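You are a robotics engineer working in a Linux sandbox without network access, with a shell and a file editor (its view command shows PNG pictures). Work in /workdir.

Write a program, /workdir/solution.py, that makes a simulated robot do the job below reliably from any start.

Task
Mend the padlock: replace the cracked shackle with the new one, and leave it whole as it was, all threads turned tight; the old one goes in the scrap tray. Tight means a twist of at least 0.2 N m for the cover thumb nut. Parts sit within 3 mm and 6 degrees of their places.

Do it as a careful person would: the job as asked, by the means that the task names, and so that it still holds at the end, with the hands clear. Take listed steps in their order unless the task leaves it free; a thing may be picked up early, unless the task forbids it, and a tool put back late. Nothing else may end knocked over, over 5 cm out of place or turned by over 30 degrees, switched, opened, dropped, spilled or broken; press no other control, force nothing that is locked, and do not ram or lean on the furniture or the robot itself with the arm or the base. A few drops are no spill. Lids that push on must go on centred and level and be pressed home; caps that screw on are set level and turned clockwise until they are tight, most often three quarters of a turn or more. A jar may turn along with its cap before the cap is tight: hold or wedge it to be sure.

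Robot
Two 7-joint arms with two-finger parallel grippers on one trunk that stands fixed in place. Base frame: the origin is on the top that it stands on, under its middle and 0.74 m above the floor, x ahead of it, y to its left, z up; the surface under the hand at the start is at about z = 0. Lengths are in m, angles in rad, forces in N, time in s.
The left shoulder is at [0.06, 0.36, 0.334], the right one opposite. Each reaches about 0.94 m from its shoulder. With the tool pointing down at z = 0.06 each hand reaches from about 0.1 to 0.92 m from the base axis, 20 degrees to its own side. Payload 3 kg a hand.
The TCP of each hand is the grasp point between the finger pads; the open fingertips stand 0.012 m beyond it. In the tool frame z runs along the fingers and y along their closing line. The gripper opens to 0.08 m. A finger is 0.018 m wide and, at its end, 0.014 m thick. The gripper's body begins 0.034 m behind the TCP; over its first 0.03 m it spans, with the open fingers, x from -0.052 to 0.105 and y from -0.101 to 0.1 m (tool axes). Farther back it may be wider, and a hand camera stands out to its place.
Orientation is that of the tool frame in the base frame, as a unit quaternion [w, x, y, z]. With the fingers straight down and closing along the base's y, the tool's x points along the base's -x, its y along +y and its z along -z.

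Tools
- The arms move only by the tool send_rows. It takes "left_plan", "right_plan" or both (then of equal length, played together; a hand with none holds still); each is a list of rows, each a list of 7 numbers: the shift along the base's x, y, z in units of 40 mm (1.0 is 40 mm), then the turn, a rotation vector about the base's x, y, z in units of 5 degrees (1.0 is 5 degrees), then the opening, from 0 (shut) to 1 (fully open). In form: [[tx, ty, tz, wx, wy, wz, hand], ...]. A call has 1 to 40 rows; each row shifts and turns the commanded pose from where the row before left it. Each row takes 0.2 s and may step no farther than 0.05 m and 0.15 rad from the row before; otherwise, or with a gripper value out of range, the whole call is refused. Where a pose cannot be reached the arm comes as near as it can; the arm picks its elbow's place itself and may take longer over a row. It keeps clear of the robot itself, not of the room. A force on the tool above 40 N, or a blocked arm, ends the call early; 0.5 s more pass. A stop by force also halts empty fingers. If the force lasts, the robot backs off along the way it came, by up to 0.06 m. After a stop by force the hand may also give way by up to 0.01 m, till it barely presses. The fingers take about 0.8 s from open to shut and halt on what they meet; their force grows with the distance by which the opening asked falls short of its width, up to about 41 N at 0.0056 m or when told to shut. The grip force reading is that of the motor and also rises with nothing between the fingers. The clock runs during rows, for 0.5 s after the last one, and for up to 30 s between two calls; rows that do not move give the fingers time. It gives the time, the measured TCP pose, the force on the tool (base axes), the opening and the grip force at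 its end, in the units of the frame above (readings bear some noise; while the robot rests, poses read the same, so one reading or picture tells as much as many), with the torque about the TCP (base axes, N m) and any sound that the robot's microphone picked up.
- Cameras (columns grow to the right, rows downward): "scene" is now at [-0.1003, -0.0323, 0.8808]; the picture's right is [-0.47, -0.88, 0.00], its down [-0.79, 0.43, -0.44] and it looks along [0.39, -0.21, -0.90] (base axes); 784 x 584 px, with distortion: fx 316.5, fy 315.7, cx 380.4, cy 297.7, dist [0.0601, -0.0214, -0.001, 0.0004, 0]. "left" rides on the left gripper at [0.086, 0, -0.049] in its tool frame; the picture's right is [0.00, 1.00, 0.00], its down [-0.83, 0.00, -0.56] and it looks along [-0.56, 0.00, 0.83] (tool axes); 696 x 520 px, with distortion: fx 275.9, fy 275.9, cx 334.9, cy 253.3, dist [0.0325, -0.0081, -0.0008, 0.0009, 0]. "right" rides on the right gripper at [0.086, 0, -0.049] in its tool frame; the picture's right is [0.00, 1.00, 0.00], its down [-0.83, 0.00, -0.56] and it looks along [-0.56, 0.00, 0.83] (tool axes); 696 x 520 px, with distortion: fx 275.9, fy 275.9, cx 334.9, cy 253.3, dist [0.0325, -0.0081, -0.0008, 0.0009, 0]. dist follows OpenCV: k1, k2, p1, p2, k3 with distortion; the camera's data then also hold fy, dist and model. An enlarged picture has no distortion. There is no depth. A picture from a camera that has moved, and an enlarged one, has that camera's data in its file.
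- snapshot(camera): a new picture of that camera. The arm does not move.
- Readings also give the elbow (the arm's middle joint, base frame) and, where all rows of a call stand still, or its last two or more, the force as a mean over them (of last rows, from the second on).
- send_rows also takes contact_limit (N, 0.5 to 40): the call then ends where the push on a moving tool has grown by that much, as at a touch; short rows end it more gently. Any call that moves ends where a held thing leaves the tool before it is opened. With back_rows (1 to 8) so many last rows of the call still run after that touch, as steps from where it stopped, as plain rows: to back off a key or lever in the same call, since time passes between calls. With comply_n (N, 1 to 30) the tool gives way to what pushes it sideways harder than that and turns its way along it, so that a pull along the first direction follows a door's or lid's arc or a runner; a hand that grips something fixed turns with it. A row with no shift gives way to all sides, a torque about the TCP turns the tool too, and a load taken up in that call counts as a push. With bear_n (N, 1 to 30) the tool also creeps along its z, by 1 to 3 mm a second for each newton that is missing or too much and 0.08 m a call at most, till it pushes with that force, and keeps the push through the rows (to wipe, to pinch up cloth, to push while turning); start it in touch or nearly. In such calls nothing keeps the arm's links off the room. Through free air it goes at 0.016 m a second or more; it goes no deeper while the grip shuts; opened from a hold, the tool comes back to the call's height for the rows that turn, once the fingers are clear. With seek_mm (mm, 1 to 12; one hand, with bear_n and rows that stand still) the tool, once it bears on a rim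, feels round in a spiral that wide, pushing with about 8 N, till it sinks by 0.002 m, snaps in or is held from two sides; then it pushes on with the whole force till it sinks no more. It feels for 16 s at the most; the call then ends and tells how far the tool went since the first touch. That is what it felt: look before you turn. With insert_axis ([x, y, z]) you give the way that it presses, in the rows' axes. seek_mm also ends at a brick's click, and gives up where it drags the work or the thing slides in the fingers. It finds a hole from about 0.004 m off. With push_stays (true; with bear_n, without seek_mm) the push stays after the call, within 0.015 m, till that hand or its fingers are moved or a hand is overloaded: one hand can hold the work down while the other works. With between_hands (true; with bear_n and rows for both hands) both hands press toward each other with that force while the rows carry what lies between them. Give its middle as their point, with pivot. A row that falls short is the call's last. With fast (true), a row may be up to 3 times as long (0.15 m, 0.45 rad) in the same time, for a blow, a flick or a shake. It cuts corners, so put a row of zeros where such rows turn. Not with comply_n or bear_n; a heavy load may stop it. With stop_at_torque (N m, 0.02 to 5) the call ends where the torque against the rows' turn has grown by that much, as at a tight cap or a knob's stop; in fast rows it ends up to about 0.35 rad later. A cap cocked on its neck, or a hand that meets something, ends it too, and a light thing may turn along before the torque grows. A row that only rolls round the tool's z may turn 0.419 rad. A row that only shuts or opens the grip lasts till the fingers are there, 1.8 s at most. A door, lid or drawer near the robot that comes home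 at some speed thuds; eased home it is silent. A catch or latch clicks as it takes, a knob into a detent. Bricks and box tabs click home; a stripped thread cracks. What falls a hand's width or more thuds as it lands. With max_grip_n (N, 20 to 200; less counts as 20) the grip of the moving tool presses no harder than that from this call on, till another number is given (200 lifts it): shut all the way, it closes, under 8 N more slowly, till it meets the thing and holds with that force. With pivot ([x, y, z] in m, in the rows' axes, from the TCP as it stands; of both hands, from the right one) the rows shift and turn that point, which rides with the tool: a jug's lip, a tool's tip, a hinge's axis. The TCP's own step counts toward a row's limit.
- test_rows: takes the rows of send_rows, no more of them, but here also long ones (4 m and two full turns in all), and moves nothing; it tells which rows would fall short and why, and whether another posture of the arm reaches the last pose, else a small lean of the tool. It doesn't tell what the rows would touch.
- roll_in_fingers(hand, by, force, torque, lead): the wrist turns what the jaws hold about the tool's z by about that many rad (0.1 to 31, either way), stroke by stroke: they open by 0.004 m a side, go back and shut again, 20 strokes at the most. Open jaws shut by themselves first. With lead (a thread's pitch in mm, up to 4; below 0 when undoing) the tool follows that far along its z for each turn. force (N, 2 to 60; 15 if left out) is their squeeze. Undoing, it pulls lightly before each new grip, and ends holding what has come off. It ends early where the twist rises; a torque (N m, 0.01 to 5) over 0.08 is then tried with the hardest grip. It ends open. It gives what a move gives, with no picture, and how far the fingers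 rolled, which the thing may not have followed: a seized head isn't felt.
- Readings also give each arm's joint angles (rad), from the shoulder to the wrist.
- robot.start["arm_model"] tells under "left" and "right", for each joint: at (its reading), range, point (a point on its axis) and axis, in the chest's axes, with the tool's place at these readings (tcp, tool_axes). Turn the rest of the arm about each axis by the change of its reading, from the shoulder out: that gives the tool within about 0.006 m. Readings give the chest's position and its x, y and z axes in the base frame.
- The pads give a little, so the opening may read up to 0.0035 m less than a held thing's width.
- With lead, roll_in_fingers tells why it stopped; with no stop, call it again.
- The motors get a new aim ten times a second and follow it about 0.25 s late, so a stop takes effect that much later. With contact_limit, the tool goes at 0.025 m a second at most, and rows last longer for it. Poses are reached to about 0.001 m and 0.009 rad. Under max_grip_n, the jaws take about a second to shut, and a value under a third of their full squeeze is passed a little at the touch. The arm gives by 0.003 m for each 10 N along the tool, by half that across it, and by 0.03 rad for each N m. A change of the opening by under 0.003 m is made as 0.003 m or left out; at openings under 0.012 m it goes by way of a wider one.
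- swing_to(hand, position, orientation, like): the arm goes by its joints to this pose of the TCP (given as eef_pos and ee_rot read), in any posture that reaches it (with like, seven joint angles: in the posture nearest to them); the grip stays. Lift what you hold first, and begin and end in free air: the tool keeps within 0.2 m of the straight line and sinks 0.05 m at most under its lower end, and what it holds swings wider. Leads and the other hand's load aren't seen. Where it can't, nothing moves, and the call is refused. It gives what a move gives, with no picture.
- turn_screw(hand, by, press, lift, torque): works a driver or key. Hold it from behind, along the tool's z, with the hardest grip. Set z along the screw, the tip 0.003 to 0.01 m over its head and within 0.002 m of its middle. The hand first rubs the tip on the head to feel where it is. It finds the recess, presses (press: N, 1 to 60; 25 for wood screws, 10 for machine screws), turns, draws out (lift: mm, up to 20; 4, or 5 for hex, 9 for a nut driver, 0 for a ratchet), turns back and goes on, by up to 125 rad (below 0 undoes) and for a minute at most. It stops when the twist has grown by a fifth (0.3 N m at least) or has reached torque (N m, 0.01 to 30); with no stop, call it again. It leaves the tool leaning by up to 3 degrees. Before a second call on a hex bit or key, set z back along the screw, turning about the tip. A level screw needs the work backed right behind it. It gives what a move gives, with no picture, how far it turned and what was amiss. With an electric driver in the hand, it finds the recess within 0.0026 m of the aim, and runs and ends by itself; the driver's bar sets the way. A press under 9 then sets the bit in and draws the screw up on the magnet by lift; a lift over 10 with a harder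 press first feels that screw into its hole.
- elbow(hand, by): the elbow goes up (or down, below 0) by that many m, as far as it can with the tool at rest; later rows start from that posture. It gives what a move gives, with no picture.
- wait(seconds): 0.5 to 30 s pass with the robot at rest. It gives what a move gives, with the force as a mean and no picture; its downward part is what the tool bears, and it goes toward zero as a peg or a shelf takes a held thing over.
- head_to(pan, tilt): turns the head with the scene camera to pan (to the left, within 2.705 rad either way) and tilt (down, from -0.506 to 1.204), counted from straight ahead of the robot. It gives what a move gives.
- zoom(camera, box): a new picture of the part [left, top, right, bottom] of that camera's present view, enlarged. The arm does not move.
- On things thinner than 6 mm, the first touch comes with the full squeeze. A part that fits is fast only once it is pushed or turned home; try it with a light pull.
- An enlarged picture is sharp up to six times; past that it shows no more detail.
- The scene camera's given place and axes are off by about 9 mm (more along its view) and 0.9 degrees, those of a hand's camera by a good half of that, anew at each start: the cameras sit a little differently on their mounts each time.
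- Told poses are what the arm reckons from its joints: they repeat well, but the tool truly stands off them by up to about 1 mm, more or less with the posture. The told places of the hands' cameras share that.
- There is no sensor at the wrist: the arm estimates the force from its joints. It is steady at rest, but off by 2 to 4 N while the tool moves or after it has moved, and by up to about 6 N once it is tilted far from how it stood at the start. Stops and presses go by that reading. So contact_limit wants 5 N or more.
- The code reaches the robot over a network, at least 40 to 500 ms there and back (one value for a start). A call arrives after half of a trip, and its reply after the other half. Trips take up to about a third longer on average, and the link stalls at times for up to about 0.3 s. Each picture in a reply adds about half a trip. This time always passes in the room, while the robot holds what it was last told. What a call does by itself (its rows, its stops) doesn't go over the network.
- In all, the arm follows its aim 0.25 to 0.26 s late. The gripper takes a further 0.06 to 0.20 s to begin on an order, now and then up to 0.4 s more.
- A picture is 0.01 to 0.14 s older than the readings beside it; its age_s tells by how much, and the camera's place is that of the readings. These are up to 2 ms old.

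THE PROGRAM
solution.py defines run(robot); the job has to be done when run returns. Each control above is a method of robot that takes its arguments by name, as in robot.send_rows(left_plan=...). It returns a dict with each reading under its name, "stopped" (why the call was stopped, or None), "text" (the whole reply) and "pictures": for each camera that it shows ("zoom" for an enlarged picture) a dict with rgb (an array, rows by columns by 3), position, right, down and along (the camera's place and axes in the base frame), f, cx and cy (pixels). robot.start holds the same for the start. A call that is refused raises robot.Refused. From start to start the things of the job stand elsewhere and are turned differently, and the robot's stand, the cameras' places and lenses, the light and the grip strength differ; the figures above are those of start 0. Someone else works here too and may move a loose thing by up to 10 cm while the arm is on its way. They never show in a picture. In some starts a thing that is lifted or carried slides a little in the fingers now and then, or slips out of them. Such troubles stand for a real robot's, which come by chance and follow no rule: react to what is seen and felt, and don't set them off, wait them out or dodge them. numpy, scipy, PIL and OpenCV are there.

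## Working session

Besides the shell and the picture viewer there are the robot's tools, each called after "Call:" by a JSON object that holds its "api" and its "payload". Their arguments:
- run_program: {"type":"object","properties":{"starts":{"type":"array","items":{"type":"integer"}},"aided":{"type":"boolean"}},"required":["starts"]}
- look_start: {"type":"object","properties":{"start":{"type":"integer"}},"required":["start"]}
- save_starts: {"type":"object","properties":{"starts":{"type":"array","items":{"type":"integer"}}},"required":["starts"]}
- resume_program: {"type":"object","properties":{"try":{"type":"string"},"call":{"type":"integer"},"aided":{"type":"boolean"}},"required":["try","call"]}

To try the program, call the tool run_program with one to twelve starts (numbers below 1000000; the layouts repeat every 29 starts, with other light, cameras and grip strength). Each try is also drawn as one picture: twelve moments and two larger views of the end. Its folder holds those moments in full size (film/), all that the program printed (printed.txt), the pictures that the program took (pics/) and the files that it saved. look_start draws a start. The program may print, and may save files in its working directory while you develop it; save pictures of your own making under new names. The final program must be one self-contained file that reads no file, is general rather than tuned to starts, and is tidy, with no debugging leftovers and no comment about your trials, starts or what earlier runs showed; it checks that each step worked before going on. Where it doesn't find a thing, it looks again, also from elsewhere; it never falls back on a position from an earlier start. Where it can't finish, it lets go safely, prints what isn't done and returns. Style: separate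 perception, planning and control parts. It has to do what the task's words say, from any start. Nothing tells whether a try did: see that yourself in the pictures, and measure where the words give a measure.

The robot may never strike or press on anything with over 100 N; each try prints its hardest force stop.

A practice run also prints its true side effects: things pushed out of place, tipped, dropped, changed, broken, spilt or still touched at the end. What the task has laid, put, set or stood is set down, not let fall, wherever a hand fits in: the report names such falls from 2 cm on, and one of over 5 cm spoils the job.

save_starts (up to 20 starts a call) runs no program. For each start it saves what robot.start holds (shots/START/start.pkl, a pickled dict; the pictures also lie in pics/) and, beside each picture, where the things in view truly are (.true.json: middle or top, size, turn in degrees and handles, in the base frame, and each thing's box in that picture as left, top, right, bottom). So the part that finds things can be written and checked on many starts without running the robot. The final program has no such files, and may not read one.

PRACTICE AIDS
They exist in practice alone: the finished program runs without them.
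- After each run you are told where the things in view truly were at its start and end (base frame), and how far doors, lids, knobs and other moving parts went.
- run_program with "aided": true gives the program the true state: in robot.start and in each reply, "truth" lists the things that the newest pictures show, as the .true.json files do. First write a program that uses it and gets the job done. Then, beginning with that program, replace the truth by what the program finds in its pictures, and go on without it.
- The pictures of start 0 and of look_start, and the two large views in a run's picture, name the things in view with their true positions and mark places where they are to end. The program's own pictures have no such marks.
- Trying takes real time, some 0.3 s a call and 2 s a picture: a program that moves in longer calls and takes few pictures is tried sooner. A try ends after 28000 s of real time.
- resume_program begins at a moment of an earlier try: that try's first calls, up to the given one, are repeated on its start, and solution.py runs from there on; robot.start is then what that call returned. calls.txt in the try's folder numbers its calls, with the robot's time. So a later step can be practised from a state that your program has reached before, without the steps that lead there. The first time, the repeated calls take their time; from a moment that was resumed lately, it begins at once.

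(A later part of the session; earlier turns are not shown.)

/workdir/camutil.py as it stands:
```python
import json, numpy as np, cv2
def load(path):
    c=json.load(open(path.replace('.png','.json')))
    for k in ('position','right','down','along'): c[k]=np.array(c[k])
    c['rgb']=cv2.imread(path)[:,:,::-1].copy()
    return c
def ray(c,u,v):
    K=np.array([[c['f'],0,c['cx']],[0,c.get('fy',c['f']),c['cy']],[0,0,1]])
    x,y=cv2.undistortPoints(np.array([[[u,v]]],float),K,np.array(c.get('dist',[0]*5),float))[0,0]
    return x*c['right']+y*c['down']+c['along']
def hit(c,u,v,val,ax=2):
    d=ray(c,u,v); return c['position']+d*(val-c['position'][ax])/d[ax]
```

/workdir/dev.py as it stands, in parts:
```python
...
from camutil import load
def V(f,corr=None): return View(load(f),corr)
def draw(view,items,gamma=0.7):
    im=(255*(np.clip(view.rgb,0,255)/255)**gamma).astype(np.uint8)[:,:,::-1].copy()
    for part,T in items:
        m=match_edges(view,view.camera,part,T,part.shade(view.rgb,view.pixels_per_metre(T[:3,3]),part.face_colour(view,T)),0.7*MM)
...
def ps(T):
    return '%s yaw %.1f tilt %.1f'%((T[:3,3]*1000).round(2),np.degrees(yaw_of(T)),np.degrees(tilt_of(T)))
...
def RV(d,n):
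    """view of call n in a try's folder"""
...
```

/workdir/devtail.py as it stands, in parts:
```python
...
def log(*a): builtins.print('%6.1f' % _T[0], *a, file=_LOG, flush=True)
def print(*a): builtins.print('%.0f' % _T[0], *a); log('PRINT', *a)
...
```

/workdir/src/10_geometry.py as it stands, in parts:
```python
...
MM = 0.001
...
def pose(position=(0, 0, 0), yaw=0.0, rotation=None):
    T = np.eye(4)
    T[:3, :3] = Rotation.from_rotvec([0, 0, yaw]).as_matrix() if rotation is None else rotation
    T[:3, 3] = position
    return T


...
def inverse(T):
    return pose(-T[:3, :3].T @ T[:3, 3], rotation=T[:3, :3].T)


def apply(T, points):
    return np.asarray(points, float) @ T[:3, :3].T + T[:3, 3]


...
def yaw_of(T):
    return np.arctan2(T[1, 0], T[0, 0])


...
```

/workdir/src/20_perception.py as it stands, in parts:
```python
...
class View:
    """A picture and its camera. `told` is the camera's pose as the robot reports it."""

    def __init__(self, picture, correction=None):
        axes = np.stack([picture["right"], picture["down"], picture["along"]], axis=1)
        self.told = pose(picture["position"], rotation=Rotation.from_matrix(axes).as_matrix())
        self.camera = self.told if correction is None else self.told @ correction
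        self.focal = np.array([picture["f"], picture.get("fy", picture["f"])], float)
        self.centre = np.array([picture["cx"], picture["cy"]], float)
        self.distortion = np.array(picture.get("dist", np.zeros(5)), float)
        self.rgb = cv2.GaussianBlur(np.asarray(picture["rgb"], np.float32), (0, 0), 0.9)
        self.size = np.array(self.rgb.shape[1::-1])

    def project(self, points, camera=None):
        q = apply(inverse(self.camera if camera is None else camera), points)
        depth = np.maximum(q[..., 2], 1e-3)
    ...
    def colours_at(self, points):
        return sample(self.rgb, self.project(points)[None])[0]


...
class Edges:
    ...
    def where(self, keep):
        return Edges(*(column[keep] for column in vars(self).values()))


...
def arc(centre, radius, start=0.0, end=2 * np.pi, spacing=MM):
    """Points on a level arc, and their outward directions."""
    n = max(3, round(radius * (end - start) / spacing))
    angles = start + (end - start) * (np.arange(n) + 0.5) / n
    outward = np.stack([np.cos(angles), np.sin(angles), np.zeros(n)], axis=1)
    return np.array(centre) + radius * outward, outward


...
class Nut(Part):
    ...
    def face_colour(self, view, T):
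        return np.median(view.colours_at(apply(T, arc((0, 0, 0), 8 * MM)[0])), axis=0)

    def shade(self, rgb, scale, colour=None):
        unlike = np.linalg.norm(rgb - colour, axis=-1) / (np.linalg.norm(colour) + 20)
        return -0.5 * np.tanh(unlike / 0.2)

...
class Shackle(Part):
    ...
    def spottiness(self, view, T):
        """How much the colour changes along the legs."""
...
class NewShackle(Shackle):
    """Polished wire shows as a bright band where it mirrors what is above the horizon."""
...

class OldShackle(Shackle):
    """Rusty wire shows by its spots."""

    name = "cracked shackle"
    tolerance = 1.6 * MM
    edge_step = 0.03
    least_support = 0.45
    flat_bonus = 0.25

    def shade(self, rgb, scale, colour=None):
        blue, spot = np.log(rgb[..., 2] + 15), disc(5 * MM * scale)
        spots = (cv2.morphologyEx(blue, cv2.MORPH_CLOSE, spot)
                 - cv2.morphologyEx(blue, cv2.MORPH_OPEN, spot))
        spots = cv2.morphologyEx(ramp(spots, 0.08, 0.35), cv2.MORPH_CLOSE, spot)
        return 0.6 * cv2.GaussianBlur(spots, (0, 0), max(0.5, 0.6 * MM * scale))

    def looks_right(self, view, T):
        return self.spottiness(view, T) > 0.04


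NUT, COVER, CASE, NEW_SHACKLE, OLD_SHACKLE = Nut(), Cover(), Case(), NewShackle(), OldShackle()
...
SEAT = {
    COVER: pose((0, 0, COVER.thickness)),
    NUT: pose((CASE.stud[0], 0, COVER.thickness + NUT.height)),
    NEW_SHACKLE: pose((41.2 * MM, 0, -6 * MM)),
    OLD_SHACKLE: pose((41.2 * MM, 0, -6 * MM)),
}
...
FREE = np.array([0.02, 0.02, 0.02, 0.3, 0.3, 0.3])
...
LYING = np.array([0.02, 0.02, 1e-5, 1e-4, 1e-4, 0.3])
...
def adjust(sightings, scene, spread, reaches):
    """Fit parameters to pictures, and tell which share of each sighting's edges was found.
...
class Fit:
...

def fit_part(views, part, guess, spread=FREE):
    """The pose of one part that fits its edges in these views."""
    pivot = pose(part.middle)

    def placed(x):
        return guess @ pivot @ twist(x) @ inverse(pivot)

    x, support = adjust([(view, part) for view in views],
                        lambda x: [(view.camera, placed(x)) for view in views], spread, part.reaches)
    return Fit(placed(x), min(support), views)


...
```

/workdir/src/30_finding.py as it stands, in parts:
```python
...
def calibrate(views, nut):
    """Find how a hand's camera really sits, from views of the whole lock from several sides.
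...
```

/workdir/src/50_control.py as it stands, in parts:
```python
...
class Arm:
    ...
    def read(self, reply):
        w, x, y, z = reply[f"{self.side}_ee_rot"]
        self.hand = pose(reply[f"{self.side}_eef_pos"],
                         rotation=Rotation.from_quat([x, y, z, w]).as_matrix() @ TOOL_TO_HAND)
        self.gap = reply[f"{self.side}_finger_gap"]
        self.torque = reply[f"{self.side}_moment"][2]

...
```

```bash
cd /workdir; python3 - <<'E'
import re
p='src/20_perception.py'; s=open(p).read()
s=s.replace('''    """A picture and its camera. `told` is the camera's pose as the robot reports it."""

    def __init__(self, picture, correction=None):
        axes = np.stack([picture["right"], picture["down"], picture["along"]], axis=1)
        self.told = pose(picture["position"], rotation=Rotation.from_matrix(axes).as_matrix())
        self.camera = self.told if correction is None else self.told @ correction
''','''    """A picture and its camera's pose, which is the reported one unless a better one is given."""

    def __init__(self, picture, camera=None):
        axes = np.stack([picture["right"], picture["down"], picture["along"]], axis=1)
        reported = pose(picture["position"], rotation=Rotation.from_matrix(axes).as_matrix())
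        self.camera = reported if camera is None else camera
''')
s=s.replace('''        return np.median(view.colours_at(apply(T, arc((0, 0, 0), 8 * MM)[0])), axis=0)

    def shade(self, rgb, scale, colour=None):
        unlike = np.linalg.norm(rgb - colour, axis=-1) / (np.linalg.norm(colour) + 20)
''','''        """For each pixel, the face's colour in the same direction from its middle."""
        ring = apply(T, arc((0, 0, 0), 9 * MM, spacing=1.5 * MM)[0])
        centre = view.project(T[:3, 3])
        rows, columns = np.indices(view.rgb.shape[:2])
        bearings = np.arctan2(rows - centre[1], columns - centre[0])
        ring_bearings = np.arctan2(*(view.project(ring) - centre).T[::-1])
        return np.stack([np.interp(bearings, ring_bearings, channel, period=2 * np.pi)
                         for channel in view.colours_at(ring).T], axis=-1).astype(np.float32)

    def shade(self, rgb, scale, colour=None):
        unlike = np.linalg.norm(rgb - colour, axis=-1) / (np.linalg.norm(colour, axis=-1) + 20)
''')
s=s.replace('''class OldShackle(Shackle):''','''class NewShackleInCase(NewShackle):
    """In their grooves the legs mirror the case's dark walls, which narrows the bright band."""

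    def __init__(self):
        super().__init__()
        self.horizon = np.where(self.axis[:, 0] < -14 * MM, 0.44, NewShackle.horizon)


class OldShackle(Shackle):''')
s=s.replace('''def fit_part(views, part, guess, spread=FREE):
    """The pose of one part that fits its edges in these views."""''','''def fit_part(views, part, guess, spread=FREE, near=False):
    """The pose of one part that fits its edges in these views; with `near`, close to the guess."""''')
s=s.replace('''    x, support = adjust([(view, part) for view in views],
                        lambda x: [(view.camera, placed(x)) for view in views], spread, part.reaches)
''','''    x, support = adjust([(view, part) for view in views],
                        lambda x: [(view.camera, placed(x)) for view in views],
                        spread, part.reaches[-4:] if near else part.reaches)
''')
open(p,'w').write(s)
p='dev.py'; s=open(p).read()
s=s.replace("def V(f,corr=None): return View(load(f),corr)","""def V(f,corr=None):
    v=View(load(f)); v.told=v.camera
    if corr is not None: v.camera=v.told@corr
    return v""")
open(p,'w').write(s)
E
cat > /tmp/t8.py <<'E'
# recalibrate offline with camera pose taken from the hand; store mounts
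import sys,pickle,re; sys.path.insert(0,'/workdir')
from dev import *
M={}
for d in ('018_start2','018_start5','018_start16','018_start19'):
    L=open('runs/'+d+'/log.txt').read().split('\n'); grp=[]; mount={}
    for l in L:
        m=re.search(r"# (\d+) zoom \{'camera': '(left|right)",l)
        if m: grp.append(int(m.group(1))); side=m.group(2)
        if 'locate ===' in l: grp=[]
        if ' calibrate ' in l:
            vs=[RV(d,n) for n in grp]; grp=[]
            if side not in mount: mount[side]=inverse(vs[0].hand)@vs[0].told; nut=pose((.147,-.03,.048))
            for v in vs: v.camera=v.hand@mount[side]
            c,case=calibrate(vs,nut); mount[side]=mount[side]@c; nut=case@SEAT[NUT]
            print(d,side,(mount[side][:3,3]*1000).round(1),np.degrees(Rotation.from_matrix(c[:3,:3]).as_rotvec()).round(2),ps(case))
    M[d]=mount
pickle.dump(M,open('/tmp/mounts.pkl','wb'))
E
time python3 /tmp/t8.py
```

```text
018_start2 right [-89.3  -4.2  49. ] [0.11 0.29 0.32] [158.01 -30.36  27.  ] yaw 0.1 tilt 0.0
018_start2 right [-88.   -4.2  49.1] [ 0.47 -0.01 -0.32] [157.96 -30.46  27.  ] yaw 0.4 tilt 0.0
018_start2 left [-84.    0.8  47.7] [-0.73 -0.1   0.06] [158.09 -29.85  27.  ] yaw -0.2 tilt 0.0
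018_start2 left [-82.9   0.3  47.5] [ 0.32  0.23 -0.42] [157.91 -29.71  27.  ] yaw 0.3 tilt 0.0
018_start5 right [-82.5  -0.3  45.4] [-0.04 -0.03  0.35] [158.42 -29.83  27.  ] yaw 0.0 tilt 0.0
018_start5 right [-82.1  -1.5  45. ] [ 0.07  0.42 -0.21] [158.13 -29.78  27.  ] yaw 0.2 tilt 0.0
018_start5 left [-87.3  -2.6  57.9] [ 0.05 -0.19  0.  ] [157.96 -29.92  27.  ] yaw -0.2 tilt 0.0
018_start5 left [-87.3  -3.6  56.9] [-0.22  0.37  0.06] [158.12 -29.83  27.  ] yaw -0.0 tilt 0.0
018_start16 right [-95.5   1.8  56.1] [0.33 0.04 0.32] [158.3  -29.28  27.  ] yaw -0.1 tilt 0.0
018_start16 right [-94.8   0.7  55.6] [ 0.11  0.26 -0.44] [158.53 -29.26  27.  ] yaw 0.4 tilt 0.0
018_start16 left [-82.2   1.3  41.6] [0.21 0.36 0.31] [158.27 -29.49  27.  ] yaw 0.0 tilt 0.0
018_start16 left [-81.1   0.4  41.3] [ 0.36  0.25 -0.01] [158.22 -29.4   27.  ] yaw 0.0 tilt 0.0
018_start19 right [-90.3   3.3  54.6] [-0.51 -0.31 -0.14] [157.96 -30.07  27.  ] yaw 0.8 tilt 0.0
018_start19 right [-89.8   2.2  54.1] [0.04 0.31 0.12] [158.01 -29.93  27.  ] yaw 0.6 tilt 0.0
018_start19 left [-87.2   5.2  53.9] [-0.47 -0.22 -0.18] [158.08 -29.94  27.  ] yaw -0.5 tilt 0.0
018_start19 left [-86.5   4.2  53.3] [ 0.16  0.38 -0.15] [158.11 -29.84  27.  ] yaw -0.2 tilt 0.0
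real	0m9.073s
user	0m8.678s
sys	0m0.475s
```

```bash
cd /workdir; cat > /tmp/t9.py <<'E'
import sys,pickle,re; sys.path.insert(0,'/workdir')
from dev import *
M=pickle.load(open('/tmp/mounts.pkl','rb'))
P={p.name:p for p in (NUT,COVER,NEW_SHACKLE,OLD_SHACKLE)}
INC=NewShackleInCase()
for d in M:
    L=open('runs/'+d+'/log.txt').read().split('\n'); cnt={}
    for l in L:
        m=re.search(r"# (\d+) zoom \{'camera': '(left|right)",l)
        if m: n=int(m.group(1)); side=m.group(2)
        m=re.search(r'fit_leaning (.*) \d views \((\S+) (\S+) (\S+)\) yaw (\S+) tilt (\S+)',l)
        if m: part=P[m.group(1)]; g=pose(np.array([float(m.group(i)) for i in (2,3,4)])*MM,np.radians(float(m.group(5)))); tl=float(m.group(6))
        m=re.search(r'IN HAND.*held \((\S+) (\S+) (\S+)\) yaw (\S+) tilt (\S+)',l)
        if m and float(m.group(5))<1:
            cnt[part]=cnt.get(part,0)+1
            if cnt[part]>5: continue
            held=pose(np.array([float(m.group(i)) for i in (1,2,3)])*MM,np.radians(float(m.group(4))))
            v=RV(d,n); v.camera=v.hand@M[d][side]
            f=fit_part([v],part,v.hand@held,FREE); f2=fit_part([v],part,v.hand@held,FREE,near=True)
            print(d[4:],side[0],n,part.name[:5],'held',(held[:3,3]*1000).round(1),'| wide',ps(inverse(v.hand)@f.pose),'%.2f'%f.support,'| near',ps(inverse(v.hand)@f2.pose),'%.2f'%f2.support)
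E
time python3 /tmp/t9.py | sed 's/  */ /g'
```

```text
start2 l 133 thumb held [ 0. 0. -2.5] | wide [ 0.34 0.19 -2.15] yaw -0.0 tilt 0.1 0.88 | near [ 0.35 0.19 -2.16] yaw -0.0 tilt 0.1 0.89
start2 l 135 thumb held [ 0. 0. -2.5] | wide [ 0.39 0.18 -2.19] yaw -0.0 tilt 0.0 0.86 | near [ 0.39 0.18 -2.19] yaw -0.0 tilt 0.0 0.86
start2 l 138 thumb held [ 0. 0. -2.5] | wide [ 0.37 0.19 -2.18] yaw -0.0 tilt 0.1 0.87 | near [ 0.37 0.2 -2.18] yaw -0.0 tilt 0.1 0.87
start2 l 157 cover held [ 0.1 0. -6.4] | wide [ 0.13 0.19 -6.73] yaw 90.0 tilt 0.2 0.95 | near [ 0.13 0.19 -6.73] yaw 90.0 tilt 0.2 0.95
start2 l 159 cover held [ 0.1 0. -6.4] | wide [ 0.15 0.19 -6.73] yaw 90.0 tilt 0.2 0.95 | near [ 0.15 0.19 -6.73] yaw 90.0 tilt 0.2 0.95
start2 l 162 cover held [ 0.1 0. -6.4] | wide [ 0.03 0.18 -6.73] yaw 90.0 tilt 0.2 0.95 | near [ 0.03 0.18 -6.73] yaw 90.0 tilt 0.2 0.95
start2 l 180 crack held [ 1.3 0. -8.7] | wide [-2.54 -0.07 -5.16] yaw 0.9 tilt 5.2 0.78 | near [ 0.5 -0.27 -7.87] yaw 0.3 tilt 1.4 0.47
start2 r 237 new s held [-0.9 -0. -8.6] | wide [-1.02 0.05 -8.06] yaw -179.3 tilt 0.3 0.88 | near [-1.02 0.05 -8.06] yaw -179.3 tilt 0.3 0.88
start2 r 239 new s held [-0.9 -0. -8.6] | wide [-0.24 -0.11 -8.4 ] yaw -178.3 tilt 1.7 0.75 | near [-0.61 -0.07 -8.23] yaw -178.6 tilt 0.8 0.77
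start2 r 245 new s held [-0.9 -0. -8.6] | wide [ 3.14 -0.8 -9.8 ] yaw 177.3 tilt 8.1 0.62 | near [-0.27 -0.28 -9.56] yaw 179.1 tilt 3.2 0.51
start2 r 266 new s held [ 1.3 -0. -9.3] | wide [-0.57 0.03 -8.59] yaw 1.0 tilt 0.4 0.70 | near [-0.57 0.03 -8.59] yaw 1.0 tilt 0.4 0.70
start2 r 268 new s held [ 1.3 -0. -9.3] | wide [-0.56 -0.04 -8.52] yaw 0.9 tilt 0.6 0.68 | near [-0.56 -0.04 -8.52] yaw 0.9 tilt 0.6 0.68
start2 r 296 cover held [ 0.7 0. -5.3] | wide [ 0.98 0.14 -4.95] yaw -89.5 tilt 0.4 0.89 | near [ 0.98 0.14 -4.95] yaw -89.5 tilt 0.4 0.89
start2 r 298 cover held [ 0.7 0. -5.3] | wide [ 0.99 0.15 -4.95] yaw -89.6 tilt 0.4 0.86 | near [ 0.99 0.15 -4.95] yaw -89.6 tilt 0.4 0.86
start2 r 354 thumb held [-0.3 0. -2.7] | wide [-1.27 0.18 -1.67] yaw -90.0 tilt 0.4 0.76 | near [-1.26 0.18 -1.69] yaw -90.0 tilt 0.4 0.76
start2 r 356 thumb held [-0.3 0. -2.7] | wide [-1.16 0.16 -1.73] yaw -90.0 tilt 0.4 0.81 | near [-1.15 0.16 -1.73] yaw -90.0 tilt 0.4 0.82
start5 l 130 thumb held [ 0. 0. -2.5] | wide [-1.19 0.06 -1.59] yaw 0.0 tilt 0.4 0.86 | near [-1.19 0.06 -1.59] yaw 0.0 tilt 0.4 0.86
start5 l 132 thumb held [ 0. 0. -2.5] | wide [-1.23 0.07 -1.57] yaw 0.0 tilt 0.4 0.88 | near [-1.22 0.07 -1.57] yaw 0.0 tilt 0.4 0.88
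start5 l 135 thumb held [ 0. 0. -2.5] | wide [-1.3 0.08 -1.52] yaw 0.0 tilt 0.4 0.85 | near [-1.3 0.08 -1.52] yaw 0.0 tilt 0.4 0.85
start5 l 156 cover held [ 0.5 0. -6.2] | wide [ 0.54 0.16 -6.33] yaw 89.9 tilt 0.4 0.95 | near [ 0.54 0.16 -6.32] yaw 89.9 tilt 0.4 0.95
start5 l 158 cover held [ 0.5 0. -6.2] | wide [ 0.55 0.16 -6.33] yaw 89.9 tilt 0.5 0.95 | near [ 0.55 0.16 -6.33] yaw 89.9 tilt 0.5 0.95
start5 l 175 crack held [ 1. 0. -9.4] | wide [-1.8 0.57 -6.43] yaw -0.4 tilt 2.5 0.83 | near [ 0.39 0.32 -7.96] yaw 0.0 tilt 0.2 0.64
start5 r 218 new s held [ 1.9 -0. -7.4] | wide [-0.45 0.17 -6.78] yaw 0.1 tilt 0.6 0.73 | near [-0.44 0.17 -6.78] yaw 0.1 tilt 0.6 0.73
start5 r 220 new s held [ 1.9 -0. -7.4] | wide [-0.46 -0.02 -6.8 ] yaw 0.1 tilt 0.4 0.64 | near [ 3.23 -0.43 -7.93] yaw -0.2 tilt 1.5 0.67
start5 r 224 new s held [ 1.8 -0.1 -7.6] | wide [-0.33 0.2 -6.81] yaw 0.3 tilt 0.5 0.71 | near [-0.33 0.2 -6.81] yaw 0.3 tilt 0.5 0.71
start5 r 242 new s held [ 1.1 -0. -8.6] | wide [-0.31 0.24 -8.03] yaw -0.2 tilt 0.9 0.78 | near [-0.31 0.24 -8.03] yaw -0.2 tilt 0.9 0.78
start5 r 244 new s held [ 1.1 -0. -8.6] | wide [-0.31 0.15 -7.95] yaw -0.3 tilt 1.0 0.74 | near [-0.31 0.15 -7.94] yaw -0.3 tilt 1.0 0.74
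start5 r 278 cover held [ 0. 0. -6.] | wide [-0.54 0.24 -5.81] yaw -90.0 tilt 0.6 0.97 | near [-0.54 0.24 -5.81] yaw -90.0 tilt 0.6 0.97
start5 r 280 cover held [ 0. 0. -6.] | wide [-0.53 0.25 -5.8 ] yaw -90.0 tilt 0.6 0.97 | near [-0.53 0.25 -5.8 ] yaw -90.0 tilt 0.6 0.97
start5 r 286 cover held [ 0. 0. -6.] | wide [-0.29 0.28 -5.93] yaw -90.0 tilt 0.4 0.96 | near [-0.29 0.28 -5.93] yaw -90.0 tilt 0.4 0.96
start5 r 307 thumb held [ 1. 0. -2.5] | wide [-0.74 0.27 -1.63] yaw -90.0 tilt 0.3 0.68 | near [-0.73 0.27 -1.64] yaw -90.0 tilt 0.3 0.68
start5 r 309 thumb held [ 1. 0. -2.5] | wide [-0.75 0.28 -1.62] yaw -90.0 tilt 0.2 0.76 | near [-0.75 0.28 -1.62] yaw -90.0 tilt 0.2 0.77
start16 l 128 thumb held [ 0. 0. -2.5] | wide [-0.19 0. -1.88] yaw -0.0 tilt 0.4 0.81 | near [-0.2 0. -1.88] yaw -0.0 tilt 0.4 0.81
start16 l 130 thumb held [ 0. 0. -2.5] | wide [-0.23 0. -1.88] yaw -0.0 tilt 0.5 0.81 | near [-0.23 0. -1.88] yaw -0.0 tilt 0.5 0.81
start16 l 133 thumb held [ 0. 0. -2.5] | wide [-0.09 0.03 -1.95] yaw -0.0 tilt 0.3 0.76 | near [-0.12 0.04 -1.93] yaw -0.0 tilt 0.4 0.76
start16 l 151 cover held [-0.3 0. -6.9] | wide [ 0.36 0.01 -7.01] yaw 90.2 tilt 0.3 0.95 | near [ 0.36 0.01 -7.01] yaw 90.2 tilt 0.3 0.95
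start16 l 153 cover held [-0.3 0. -6.9] | wide [ 0.42 0.02 -7.04] yaw 90.3 tilt 0.3 0.94 | near [ 0.42 0.02 -7.04] yaw 90.3 tilt 0.3 0.94
start16 l 156 cover held [-0.3 0. -6.9] | wide [ 0.37 0.01 -7.03] yaw 90.1 tilt 0.2 0.95 | near [ 0.37 0.01 -7.03] yaw 90.1 tilt 0.2 0.95
start16 l 177 crack held [ 0.8 0. -8.6] | wide [-3.21 -0.16 -5.57] yaw 2.1 tilt 6.7 0.65 | near [ 0.09 0.47 -8.01] yaw -0.3 tilt 0.5 0.51
start16 r 220 new s held [ 13.2 -22. -8.2] | wide [ 13.93 -21.96 -6.87] yaw 0.0 tilt 0.7 0.54 | near [ 13.93 -21.96 -6.87] yaw 0.0 tilt 0.7 0.54
start16 r 222 new s held [ 13.2 -22. -8.2] | wide [ 13.55 -21.9 -6.67] yaw -0.1 tilt 0.5 0.46 | near [ 13.55 -21.9 -6.68] yaw -0.1 tilt 0.5 0.46
start16 r 223 new s held [ 13.2 -22. -8.2] | wide [ 13.55 -21.9 -6.66] yaw -0.1 tilt 0.5 0.47 | near [ 13.55 -21.9 -6.66] yaw -0.1 tilt 0.5 0.47
start16 r 226 new s held [ 13.2 -22. -8.2] | wide [ 13.92 -21.77 -6.67] yaw 0.0 tilt 0.8 0.57 | near [ 13.92 -21.77 -6.67] yaw 0.0 tilt 0.8 0.57
start16 r 242 new s held [ 0.9 0. -9.2] | wide [ 0.51 0.11 -8.18] yaw 0.1 tilt 0.4 0.77 | near [ 0.51 0.11 -8.18] yaw 0.1 tilt 0.4 0.77
start16 r 272 cover held [ 0.1 0. -6.4] | wide [ 1.89 0.24 -6.56] yaw 89.8 tilt 0.2 0.95 | near [ 1.89 0.24 -6.56] yaw 89.8 tilt 0.2 0.95
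start16 r 274 cover held [ 0.1 0. -6.4] | wide [ 1.88 0.26 -6.54] yaw 89.8 tilt 0.2 0.95 | near [ 1.88 0.26 -6.54] yaw 89.8 tilt 0.2 0.95
start19 l 136 thumb held [ 0. 0. -2.5] | wide [-1.39 0.08 -1.42] yaw 0.0 tilt 0.2 0.88 | near [-1.4 0.08 -1.42] yaw 0.0 tilt 0.2 0.88
start19 l 138 thumb held [ 0. 0. -2.5] | wide [-1.43 0.09 -1.41] yaw 0.0 tilt 0.3 0.88 | near [-1.43 0.09 -1.41] yaw 0.0 tilt 0.3 0.88
start19 l 141 thumb held [ 0. 0. -2.5] | wide [-1.47 0.1 -1.38] yaw 0.0 tilt 0.3 0.90 | near [-1.47 0.1 -1.38] yaw 0.0 tilt 0.3 0.90
start19 l 162 cover held [-0.3 0. -7.1] | wide [ 0.6 0.02 -7.31] yaw 89.9 tilt 0.2 0.95 | near [ 0.6 0.02 -7.31] yaw 89.9 tilt 0.2 0.95
start19 l 164 cover held [-0.3 0. -7.1] | wide [ 0.64 0.04 -7.32] yaw 89.9 tilt 0.2 0.95 | near [ 0.64 0.04 -7.32] yaw 89.9 tilt 0.2 0.95
start19 l 167 cover held [-0.3 0. -7.1] | wide [ 0.47 0.06 -7.25] yaw 89.9 tilt 0.1 0.95 | near [ 0.47 0.06 -7.25] yaw 89.9 tilt 0.1 0.95
start19 l 187 crack held [ 0.6 -0. -8.9] | wide [-1.22 -0.34 -6.99] yaw 0.3 tilt 3.3 0.73 | near [ 1.24 0.26 -8.7 ] yaw -0.1 tilt 0.2 0.60
start19 r 254 new s held [ 0.8 0. -9.3] | wide [ 1.74 0.13 -8.62] yaw 0.3 tilt 0.5 0.74 | near [ 1.74 0.13 -8.62] yaw 0.3 tilt 0.5 0.74
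start19 r 256 new s held [ 0.8 0. -9.3] | wide [ 1.62 0.12 -8.49] yaw 0.4 tilt 0.5 0.69 | near [ 1.62 0.12 -8.5 ] yaw 0.4 tilt 0.5 0.69
start19 r 262 new s held [ 0.8 0. -9.3] | wide [ 1.45 0.08 -8.31] yaw 0.3 tilt 0.4 0.68 | near [ 0.73 0.57 -8.03] yaw 0.8 tilt 1.5 0.68
start19 r 278 new s held [ 0.9 0. -9.2] | wide [ 2.21 0.36 -8.94] yaw -0.8 tilt 1.5 0.56 | near [ 2.21 0.36 -8.94] yaw -0.8 tilt 1.5 0.56
start19 r 280 new s held [ 0.9 0. -9.2] | wide [ 0.72 0.13 -7.86] yaw -0.7 tilt 0.4 0.71 | near [ 0.72 0.13 -7.86] yaw -0.7 tilt 0.4 0.70
start19 r 305 cover held [-0.4 0. -5.1] | wide [ 0.78 0.33 -5.04] yaw 90.2 tilt 0.2 0.95 | near [ 0.78 0.33 -5.04] yaw 90.2 tilt 0.2 0.95
start19 r 307 cover held [-0.4 0. -5.1] | wide [ 0.77 0.32 -5.04] yaw 90.2 tilt 0.2 0.95 | near [ 0.77 0.32 -5.04] yaw 90.2 tilt 0.2 0.95
real	0m6.493s
user	0m6.376s
sys	0m0.282s
```

```bash
cd /workdir; cat > /tmp/t10.py <<'E'
import sys,pickle,re; sys.path.insert(0,'/workdir')
from dev import *
M=pickle.load(open('/tmp/mounts.pkl','rb'))
P={p.name:p for p in (NUT,COVER,NEW_SHACKLE,OLD_SHACKLE)}
INC=NewShackleInCase(); ims=[]
for d in M:
    L=open('runs/'+d+'/log.txt').read().split('\n'); seen=set()
    for i,l in enumerate(L):
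        m=re.search(r"# (\d+) zoom \{'camera': '(left|right)",l)
        if m: n=int(m.group(1)); side=m.group(2)
        if 'measure_lock' in l and n not in seen:
            seen.add(n)
            v=RV(d,n); v.camera=v.hand@M[d][side]
            c=fit_part([v],CASE,pose((.158,-.03,.027)),LYING); k=fit_part([v],COVER,pose((.158,-.03,.035)),LYING)
            if k.support>0.4: print(d[4:],side[0],n,'cover',ps(k.pose),'%.2f'%k.support); continue
            out=[]
            for part in (OLD_SHACKLE,INC,NEW_SHACKLE):
                f=fit_part([v],part,c.pose@SEAT[NEW_SHACKLE],LYING,near=True); T=inverse(c.pose@SEAT[NEW_SHACKLE])@f.pose
                out.append('%s %.1f %.2f'%((T[:2,3]*1000).round(1),np.degrees(yaw_of(T)),f.support))
            print(d[4:],side[0],n,'case',ps(c.pose),'%.2f'%c.support,out,'spot %.2f'%OLD_SHACKLE.spottiness(v,c.pose@SEAT[NEW_SHACKLE]))
E
time python3 /tmp/t10.py | sed 's/  */ /g'
```

```text
start2 l 64 cover [158.14 -29.81 35. ] yaw 0.3 tilt 0.0 0.96
start2 l 124 cover [157.49 -29.82 35. ] yaw 0.5 tilt 0.0 0.49
start2 l 171 case [157.54 -30.11 27. ] yaw 0.7 tilt 0.0 1.00 ['[-0.1 0.2] -0.3 0.43', '[-0.2 -0.1] -0.8 0.38', '[-0.2 -0.6] -0.5 0.46'] spot 0.29
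start2 l 174 case [157.88 -30.01 27. ] yaw 0.7 tilt 0.0 1.00 ['[-0. -0.2] -0.1 0.74', '[-0. -0.2] -0.2 0.43', '[-0. 0.4] -0.3 0.47'] spot 0.28
start2 r 242 case [158.03 -30.44 27. ] yaw 0.6 tilt 0.0 1.00 ['[ 0.5 -0.8] -0.4 0.26', '[ 0.1 -0.9] 3.4 0.10', '[-0.2 -4.1] -3.7 0.05'] spot 0.08
start2 r 271 case [157.18 -30.55 27. ] yaw 0.7 tilt 0.0 1.00 ['[-0.4 0. ] -0.4 0.18', '[-0. 0.5] 0.4 0.03', '[-0.1 1.9] 3.5 0.03'] spot 0.05
start2 r 284 case [156.87 -31.12 27. ] yaw 0.6 tilt 0.0 1.00 ['[-0.4 0.2] -0.3 0.72', '[-0.4 0.7] 0.1 0.93', '[0.3 0.8] 1.8 0.61'] spot 0.05
start2 r 301 case [157.5 -30.9 27. ] yaw 0.5 tilt 0.0 1.00 ['[1. 0.] -3.2 0.69', '[0.8 0.9] 0.1 0.54', '[0.8 0.8] 0.9 0.50'] spot 0.05
start2 r 359 cover [158.35 -30.59 35. ] yaw 0.2 tilt 0.0 0.95
start2 r 376 cover [159.18 -30.54 35. ] yaw 0.6 tilt 0.0 0.50
start2 r 458 cover [159.18 -30.72 35. ] yaw -0.6 tilt 0.0 0.72
start5 l 64 cover [157.91 -29.83 35. ] yaw -0.0 tilt 0.0 0.96
start5 l 121 cover [157.89 -29.32 35. ] yaw -0.2 tilt 0.0 0.49
start5 l 168 case [157.48 -28.66 27. ] yaw -0.2 tilt 0.0 1.00 ['[0.1 0.1] -0.3 0.41', '[-0.2 -0.6] -1.2 0.35', '[ 0.2 -0.3] 0.1 0.39'] spot 0.29
start5 l 171 case [157.36 -29.14 27. ] yaw -0.1 tilt 0.0 1.00 ['[ 0.6 -0.6] -1.2 0.53', '[ 0.2 -0.4] 0.1 0.39', '[0.2 0.2] 0.0 0.46'] spot 0.27
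start5 r 247 case [157.16 -29.14 27. ] yaw 0.1 tilt 0.0 1.00 ['[-0.3 -0.3] 0.0 0.17', '[-0. 1.1] 0.9 0.03', '[-0. -0.8] -0.2 0.03'] spot 0.05
start5 r 258 case [157.24 -29.15 27. ] yaw 0.1 tilt 0.0 1.00 ['[-0.2 0.2] -0.1 0.68', '[-0.1 0.7] -0.1 0.84', '[-0.1 0.5] 0.3 0.48'] spot 0.04
start5 r 261 case [157.44 -29.55 27. ] yaw 0.3 tilt 0.0 0.99 ['[0.4 0.1] -5.4 0.61', '[0.6 0.8] -0.7 0.88', '[0.5 0.6] 0.3 0.64'] spot 0.02
start5 r 266 case [157.54 -29.43 27. ] yaw 0.1 tilt 0.0 1.00 ['[-0.4 -0.1] 0.4 0.34', '[0.9 0.7] -0.6 0.80', '[0.8 0.5] 0.6 0.68'] spot 0.05
start5 r 283 case [157.45 -29.39 27. ] yaw 0.1 tilt 0.0 1.00 ['[1. 0.5] -1.5 0.67', '[0.9 0.7] -0.0 0.63', '[0.8 0.6] -1.8 0.70'] spot 0.06
start5 r 312 cover [158.62 -29.62 35. ] yaw -0.0 tilt 0.0 0.96
start5 r 344 cover [159.19 -29.49 35. ] yaw 0.2 tilt 0.0 0.96
start5 r 454 cover [159.27 -29.92 35. ] yaw -1.2 tilt 0.0 0.74
start16 l 64 cover [158.52 -29.32 35. ] yaw -0.0 tilt 0.0 0.95
start16 l 119 cover [158.91 -28.94 35. ] yaw 0.4 tilt 0.0 0.95
start16 l 168 case [158.76 -29.3 27. ] yaw 0.2 tilt 0.0 1.00 ['[-0.3 -0.4] -0.4 0.60', '[-0.4 -0.2] -0.1 0.40', '[-0.4 0.2] -0.1 0.45'] spot 0.25
start16 l 171 case [158.68 -29.02 27. ] yaw 0.2 tilt 0.0 1.00 ['[-0.1 -0.4] 0.0 0.68', '[-0.1 0.1] 0.1 0.38', '[-0.1 0.3] 0.0 0.45'] spot 0.26
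start16 r 247 case [159.12 -29.16 27. ] yaw 0.3 tilt 0.0 1.00 ['[-0.3 -0.8] -0.1 0.17', '[ 2.1 -0.7] -2.4 0.03', '[-1.4 -1.7] -1.9 0.04'] spot 0.05
start16 r 260 case [158.07 -29.29 27. ] yaw 0.4 tilt 0.0 1.00 ['[-0.2 -0.2] -0.8 0.57', '[-0.1 -0.2] -0.6 0.93', '[ 0.3 -0.1] 1.3 0.64'] spot 0.03
start19 l 64 cover [157.88 -30.17 35. ] yaw -0.3 tilt 0.0 0.96
start19 l 127 cover [157.69 -29.49 35. ] yaw -0.0 tilt 0.0 0.95
start19 l 178 case [157.8 -28.95 27. ] yaw -0.5 tilt 0.0 1.00 ['[-0.1 -1.1] 0.1 0.61', '[-0.4 -0.3] 0.3 0.32', '[-0.4 0.1] 0.4 0.34'] spot 0.27
start19 l 181 case [157.56 -29.12 27. ] yaw -0.5 tilt 0.0 1.00 ['[ 0. -0.3] -0.2 0.66', '[-0. -0.4] -0.1 0.37', '[-0. 0.3] -0.2 0.41'] spot 0.27
start19 r 259 case [157.38 -29.6 27. ] yaw 0.2 tilt 0.0 1.00 ['[0. 0.1] 0.5 0.14', '[ 0. -1.4] 0.4 0.03', '[ 0. -1.] 1.3 0.03'] spot 0.05
start19 r 269 case [157.35 -30.27 27. ] yaw 0.4 tilt 0.0 1.00 ['[-0.1 -0.1] -0.2 0.57', '[ 0.1 -0.5] -0.4 0.75', '[ 1.3 -0.7] -1.9 0.69'] spot 0.05
start19 r 272 case [157.39 -29.71 27. ] yaw 0.2 tilt 0.0 1.00 ['[-0. -0.1] -0.1 0.53', '[ 1.4 -0.7] -0.7 0.90', '[ 1.4 -0.7] -1.8 0.60'] spot 0.10
start19 r 283 case [157.72 -30.9 27. ] yaw -0.1 tilt 0.0 1.00 ['[-0.1 -0.5] 0.6 0.15', '[ 6.7 -0.6] 1.2 0.05', '[ 2.7 -0.8] 0.9 0.05'] spot 0.06
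start19 r 293 case [157.49 -30.84 27. ] yaw -0.1 tilt 0.0 1.00 ['[-0.5 -0.1] -0.2 0.62', '[-0.1 -0.2] -0.8 0.80', '[ 1. -0.3] 0.4 0.69'] spot 0.05
real	0m6.737s
user	0m6.734s
sys	0m0.180s
```

```bash
cd /workdir; cat /tmp/t4.py | head -50; cat build.py
```

```text
import sys; sys.path.insert(0,'/workdir')
from dev import *
import time,pickle
d=pickle.load(open('/workdir/shots/0/start.pkl','rb')); WL,WR=Wrist(d['arm_model']['left']),Wrist(d['arm_model']['right']); print(WL.sense,WR.sense,np.degrees(WL.yaws(pose((0.147,-0.03,0)))),np.degrees(WR.yaws(pose((0.147,-0.03,0)))))
for s in range(29):
    t=json.load(open(f'/workdir/shots/{s}/pics/000_scene.true.json')); L=t if isinstance(t,list) else t['things']
    x=[x for x in L if x['name']=='new shackle'][0]
    v=V(f'/workdir/shots/{s}/pics/000_scene.png')
    b=find_board(v,(-0.1,-0.33),(0.5,0.3),2*MM,np.radians(np.arange(-4,4.1,0.5)))
    B=Bench(); B.set_board(pose((0.18,-0.03,0))); B.parts[CASE]=B.board@CASE_ON_BOARD
    v.camera=B.board@inverse(b)@v.camera
    B.leaflet=Relief(leaflet_heights(v,B.board,Relief.low,Relief.high,Relief.step))
    for p in (COVER,OLD_SHACKLE): B.parts[p]=B.seat(p)
    T=pose(x['centre'],np.radians(x['yaw']+90))@pose(-NEW_SHACKLE.middle); B.parts[NEW_SHACKLE]=T
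    t0=time.time()
    l=Load(NUT,pose((0,0,-0.0025)),0.026); P=plan_places(l,B,pose((0.147,-0.03,0.06),-1.5),[WL,WR]); B.parts[NUT]=P[0]; del B.parts[COVER]
    l=Load(COVER,pose((0,0,-0.006),np.pi/2),0.056); Q=plan_places(l,B,pose((0.158,-0.03,0.06),-np.pi/2),[WL,WR])
    if Q: B.parts[COVER]=Q[0]
    G=plan_grips(NEW_SHACKLE,T,B.obstacles(2*MM,NEW_SHACKLE),pose((0.19,0,0.15),0.8),WR)
    print(s,x['centre'],x['tilt'],'nut',ps(P[0])[:-9],'cover',len(Q),ps(Q[0])[:-9] if Q else None,'grips',len(G),[round(g.cost,1) for g in G[:2]],round(time.time()-t0,1))
import glob,sys
parts=[open(f).read().strip('\n') for f in sorted(glob.glob('/workdir/src/*.py'))]
s=parts[0]+'\n\n'+'\n\n\n'.join(parts[1:])+'\n'
if len(sys.argv)>1: s+='\n\n'+''.join(open(f'/workdir/{n}.py').read()+'\n' for n in sys.argv[1:])
open('/workdir/solution.py','w').write(s); compile(s,'solution.py','exec'); print(len(s.split('\n')),'lines')
```

```bash
cd /workdir; grep -n "told\|correction\|NewShackleInCase\|near=" src/*.py devtail.py | cut -c1-170; cp -r src /tmp/src_before_019; ls /tmp/*.py /tmp/mounts.pkl
```

```text
src/20_perception.py:435:class NewShackleInCase(NewShackle):
src/20_perception.py:600:def fit_part(views, part, guess, spread=FREE, near=False):
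src/30_finding.py:38:    `nut` is the nut's rough pose. Returns the camera's correction and the pose of the case, or
src/30_finding.py:61:    def correction(x):
src/30_finding.py:68:        return [(view.camera @ correction(x), T) for view in views for T in parts(x)]
src/30_finding.py:75:    return correction(x), parts(x)[1] @ inverse(SEAT[COVER])
src/50_control.py:39:        self.mount = inverse(self.hand) @ self.lens.told
src/50_control.py:40:        self.correction = np.eye(4)
src/50_control.py:149:        self.lens.camera = self.hand @ self.mount @ self.correction
src/50_control.py:151:        return View(reply["pictures"]["zoom"], self.correction)
src/60_job.py:112:            correction, case = result
src/60_job.py:113:            arm.correction = arm.correction @ correction
devtail.py:58:    v = _look(s, *a); _CORR[_T[1]] = (s.correction, s.hand); _pk.dump(_CORR, open('corr.pkl', 'wb')); return v
/tmp/e1.py
/tmp/g1.py
/tmp/mounts.pkl
/tmp/t1.py
/tmp/t10.py
/tmp/t2.py
/tmp/t3.py
/tmp/t4.py
/tmp/t5.py
/tmp/t6.py
/tmp/t7.py
/tmp/t8.py
/tmp/t9.py
```

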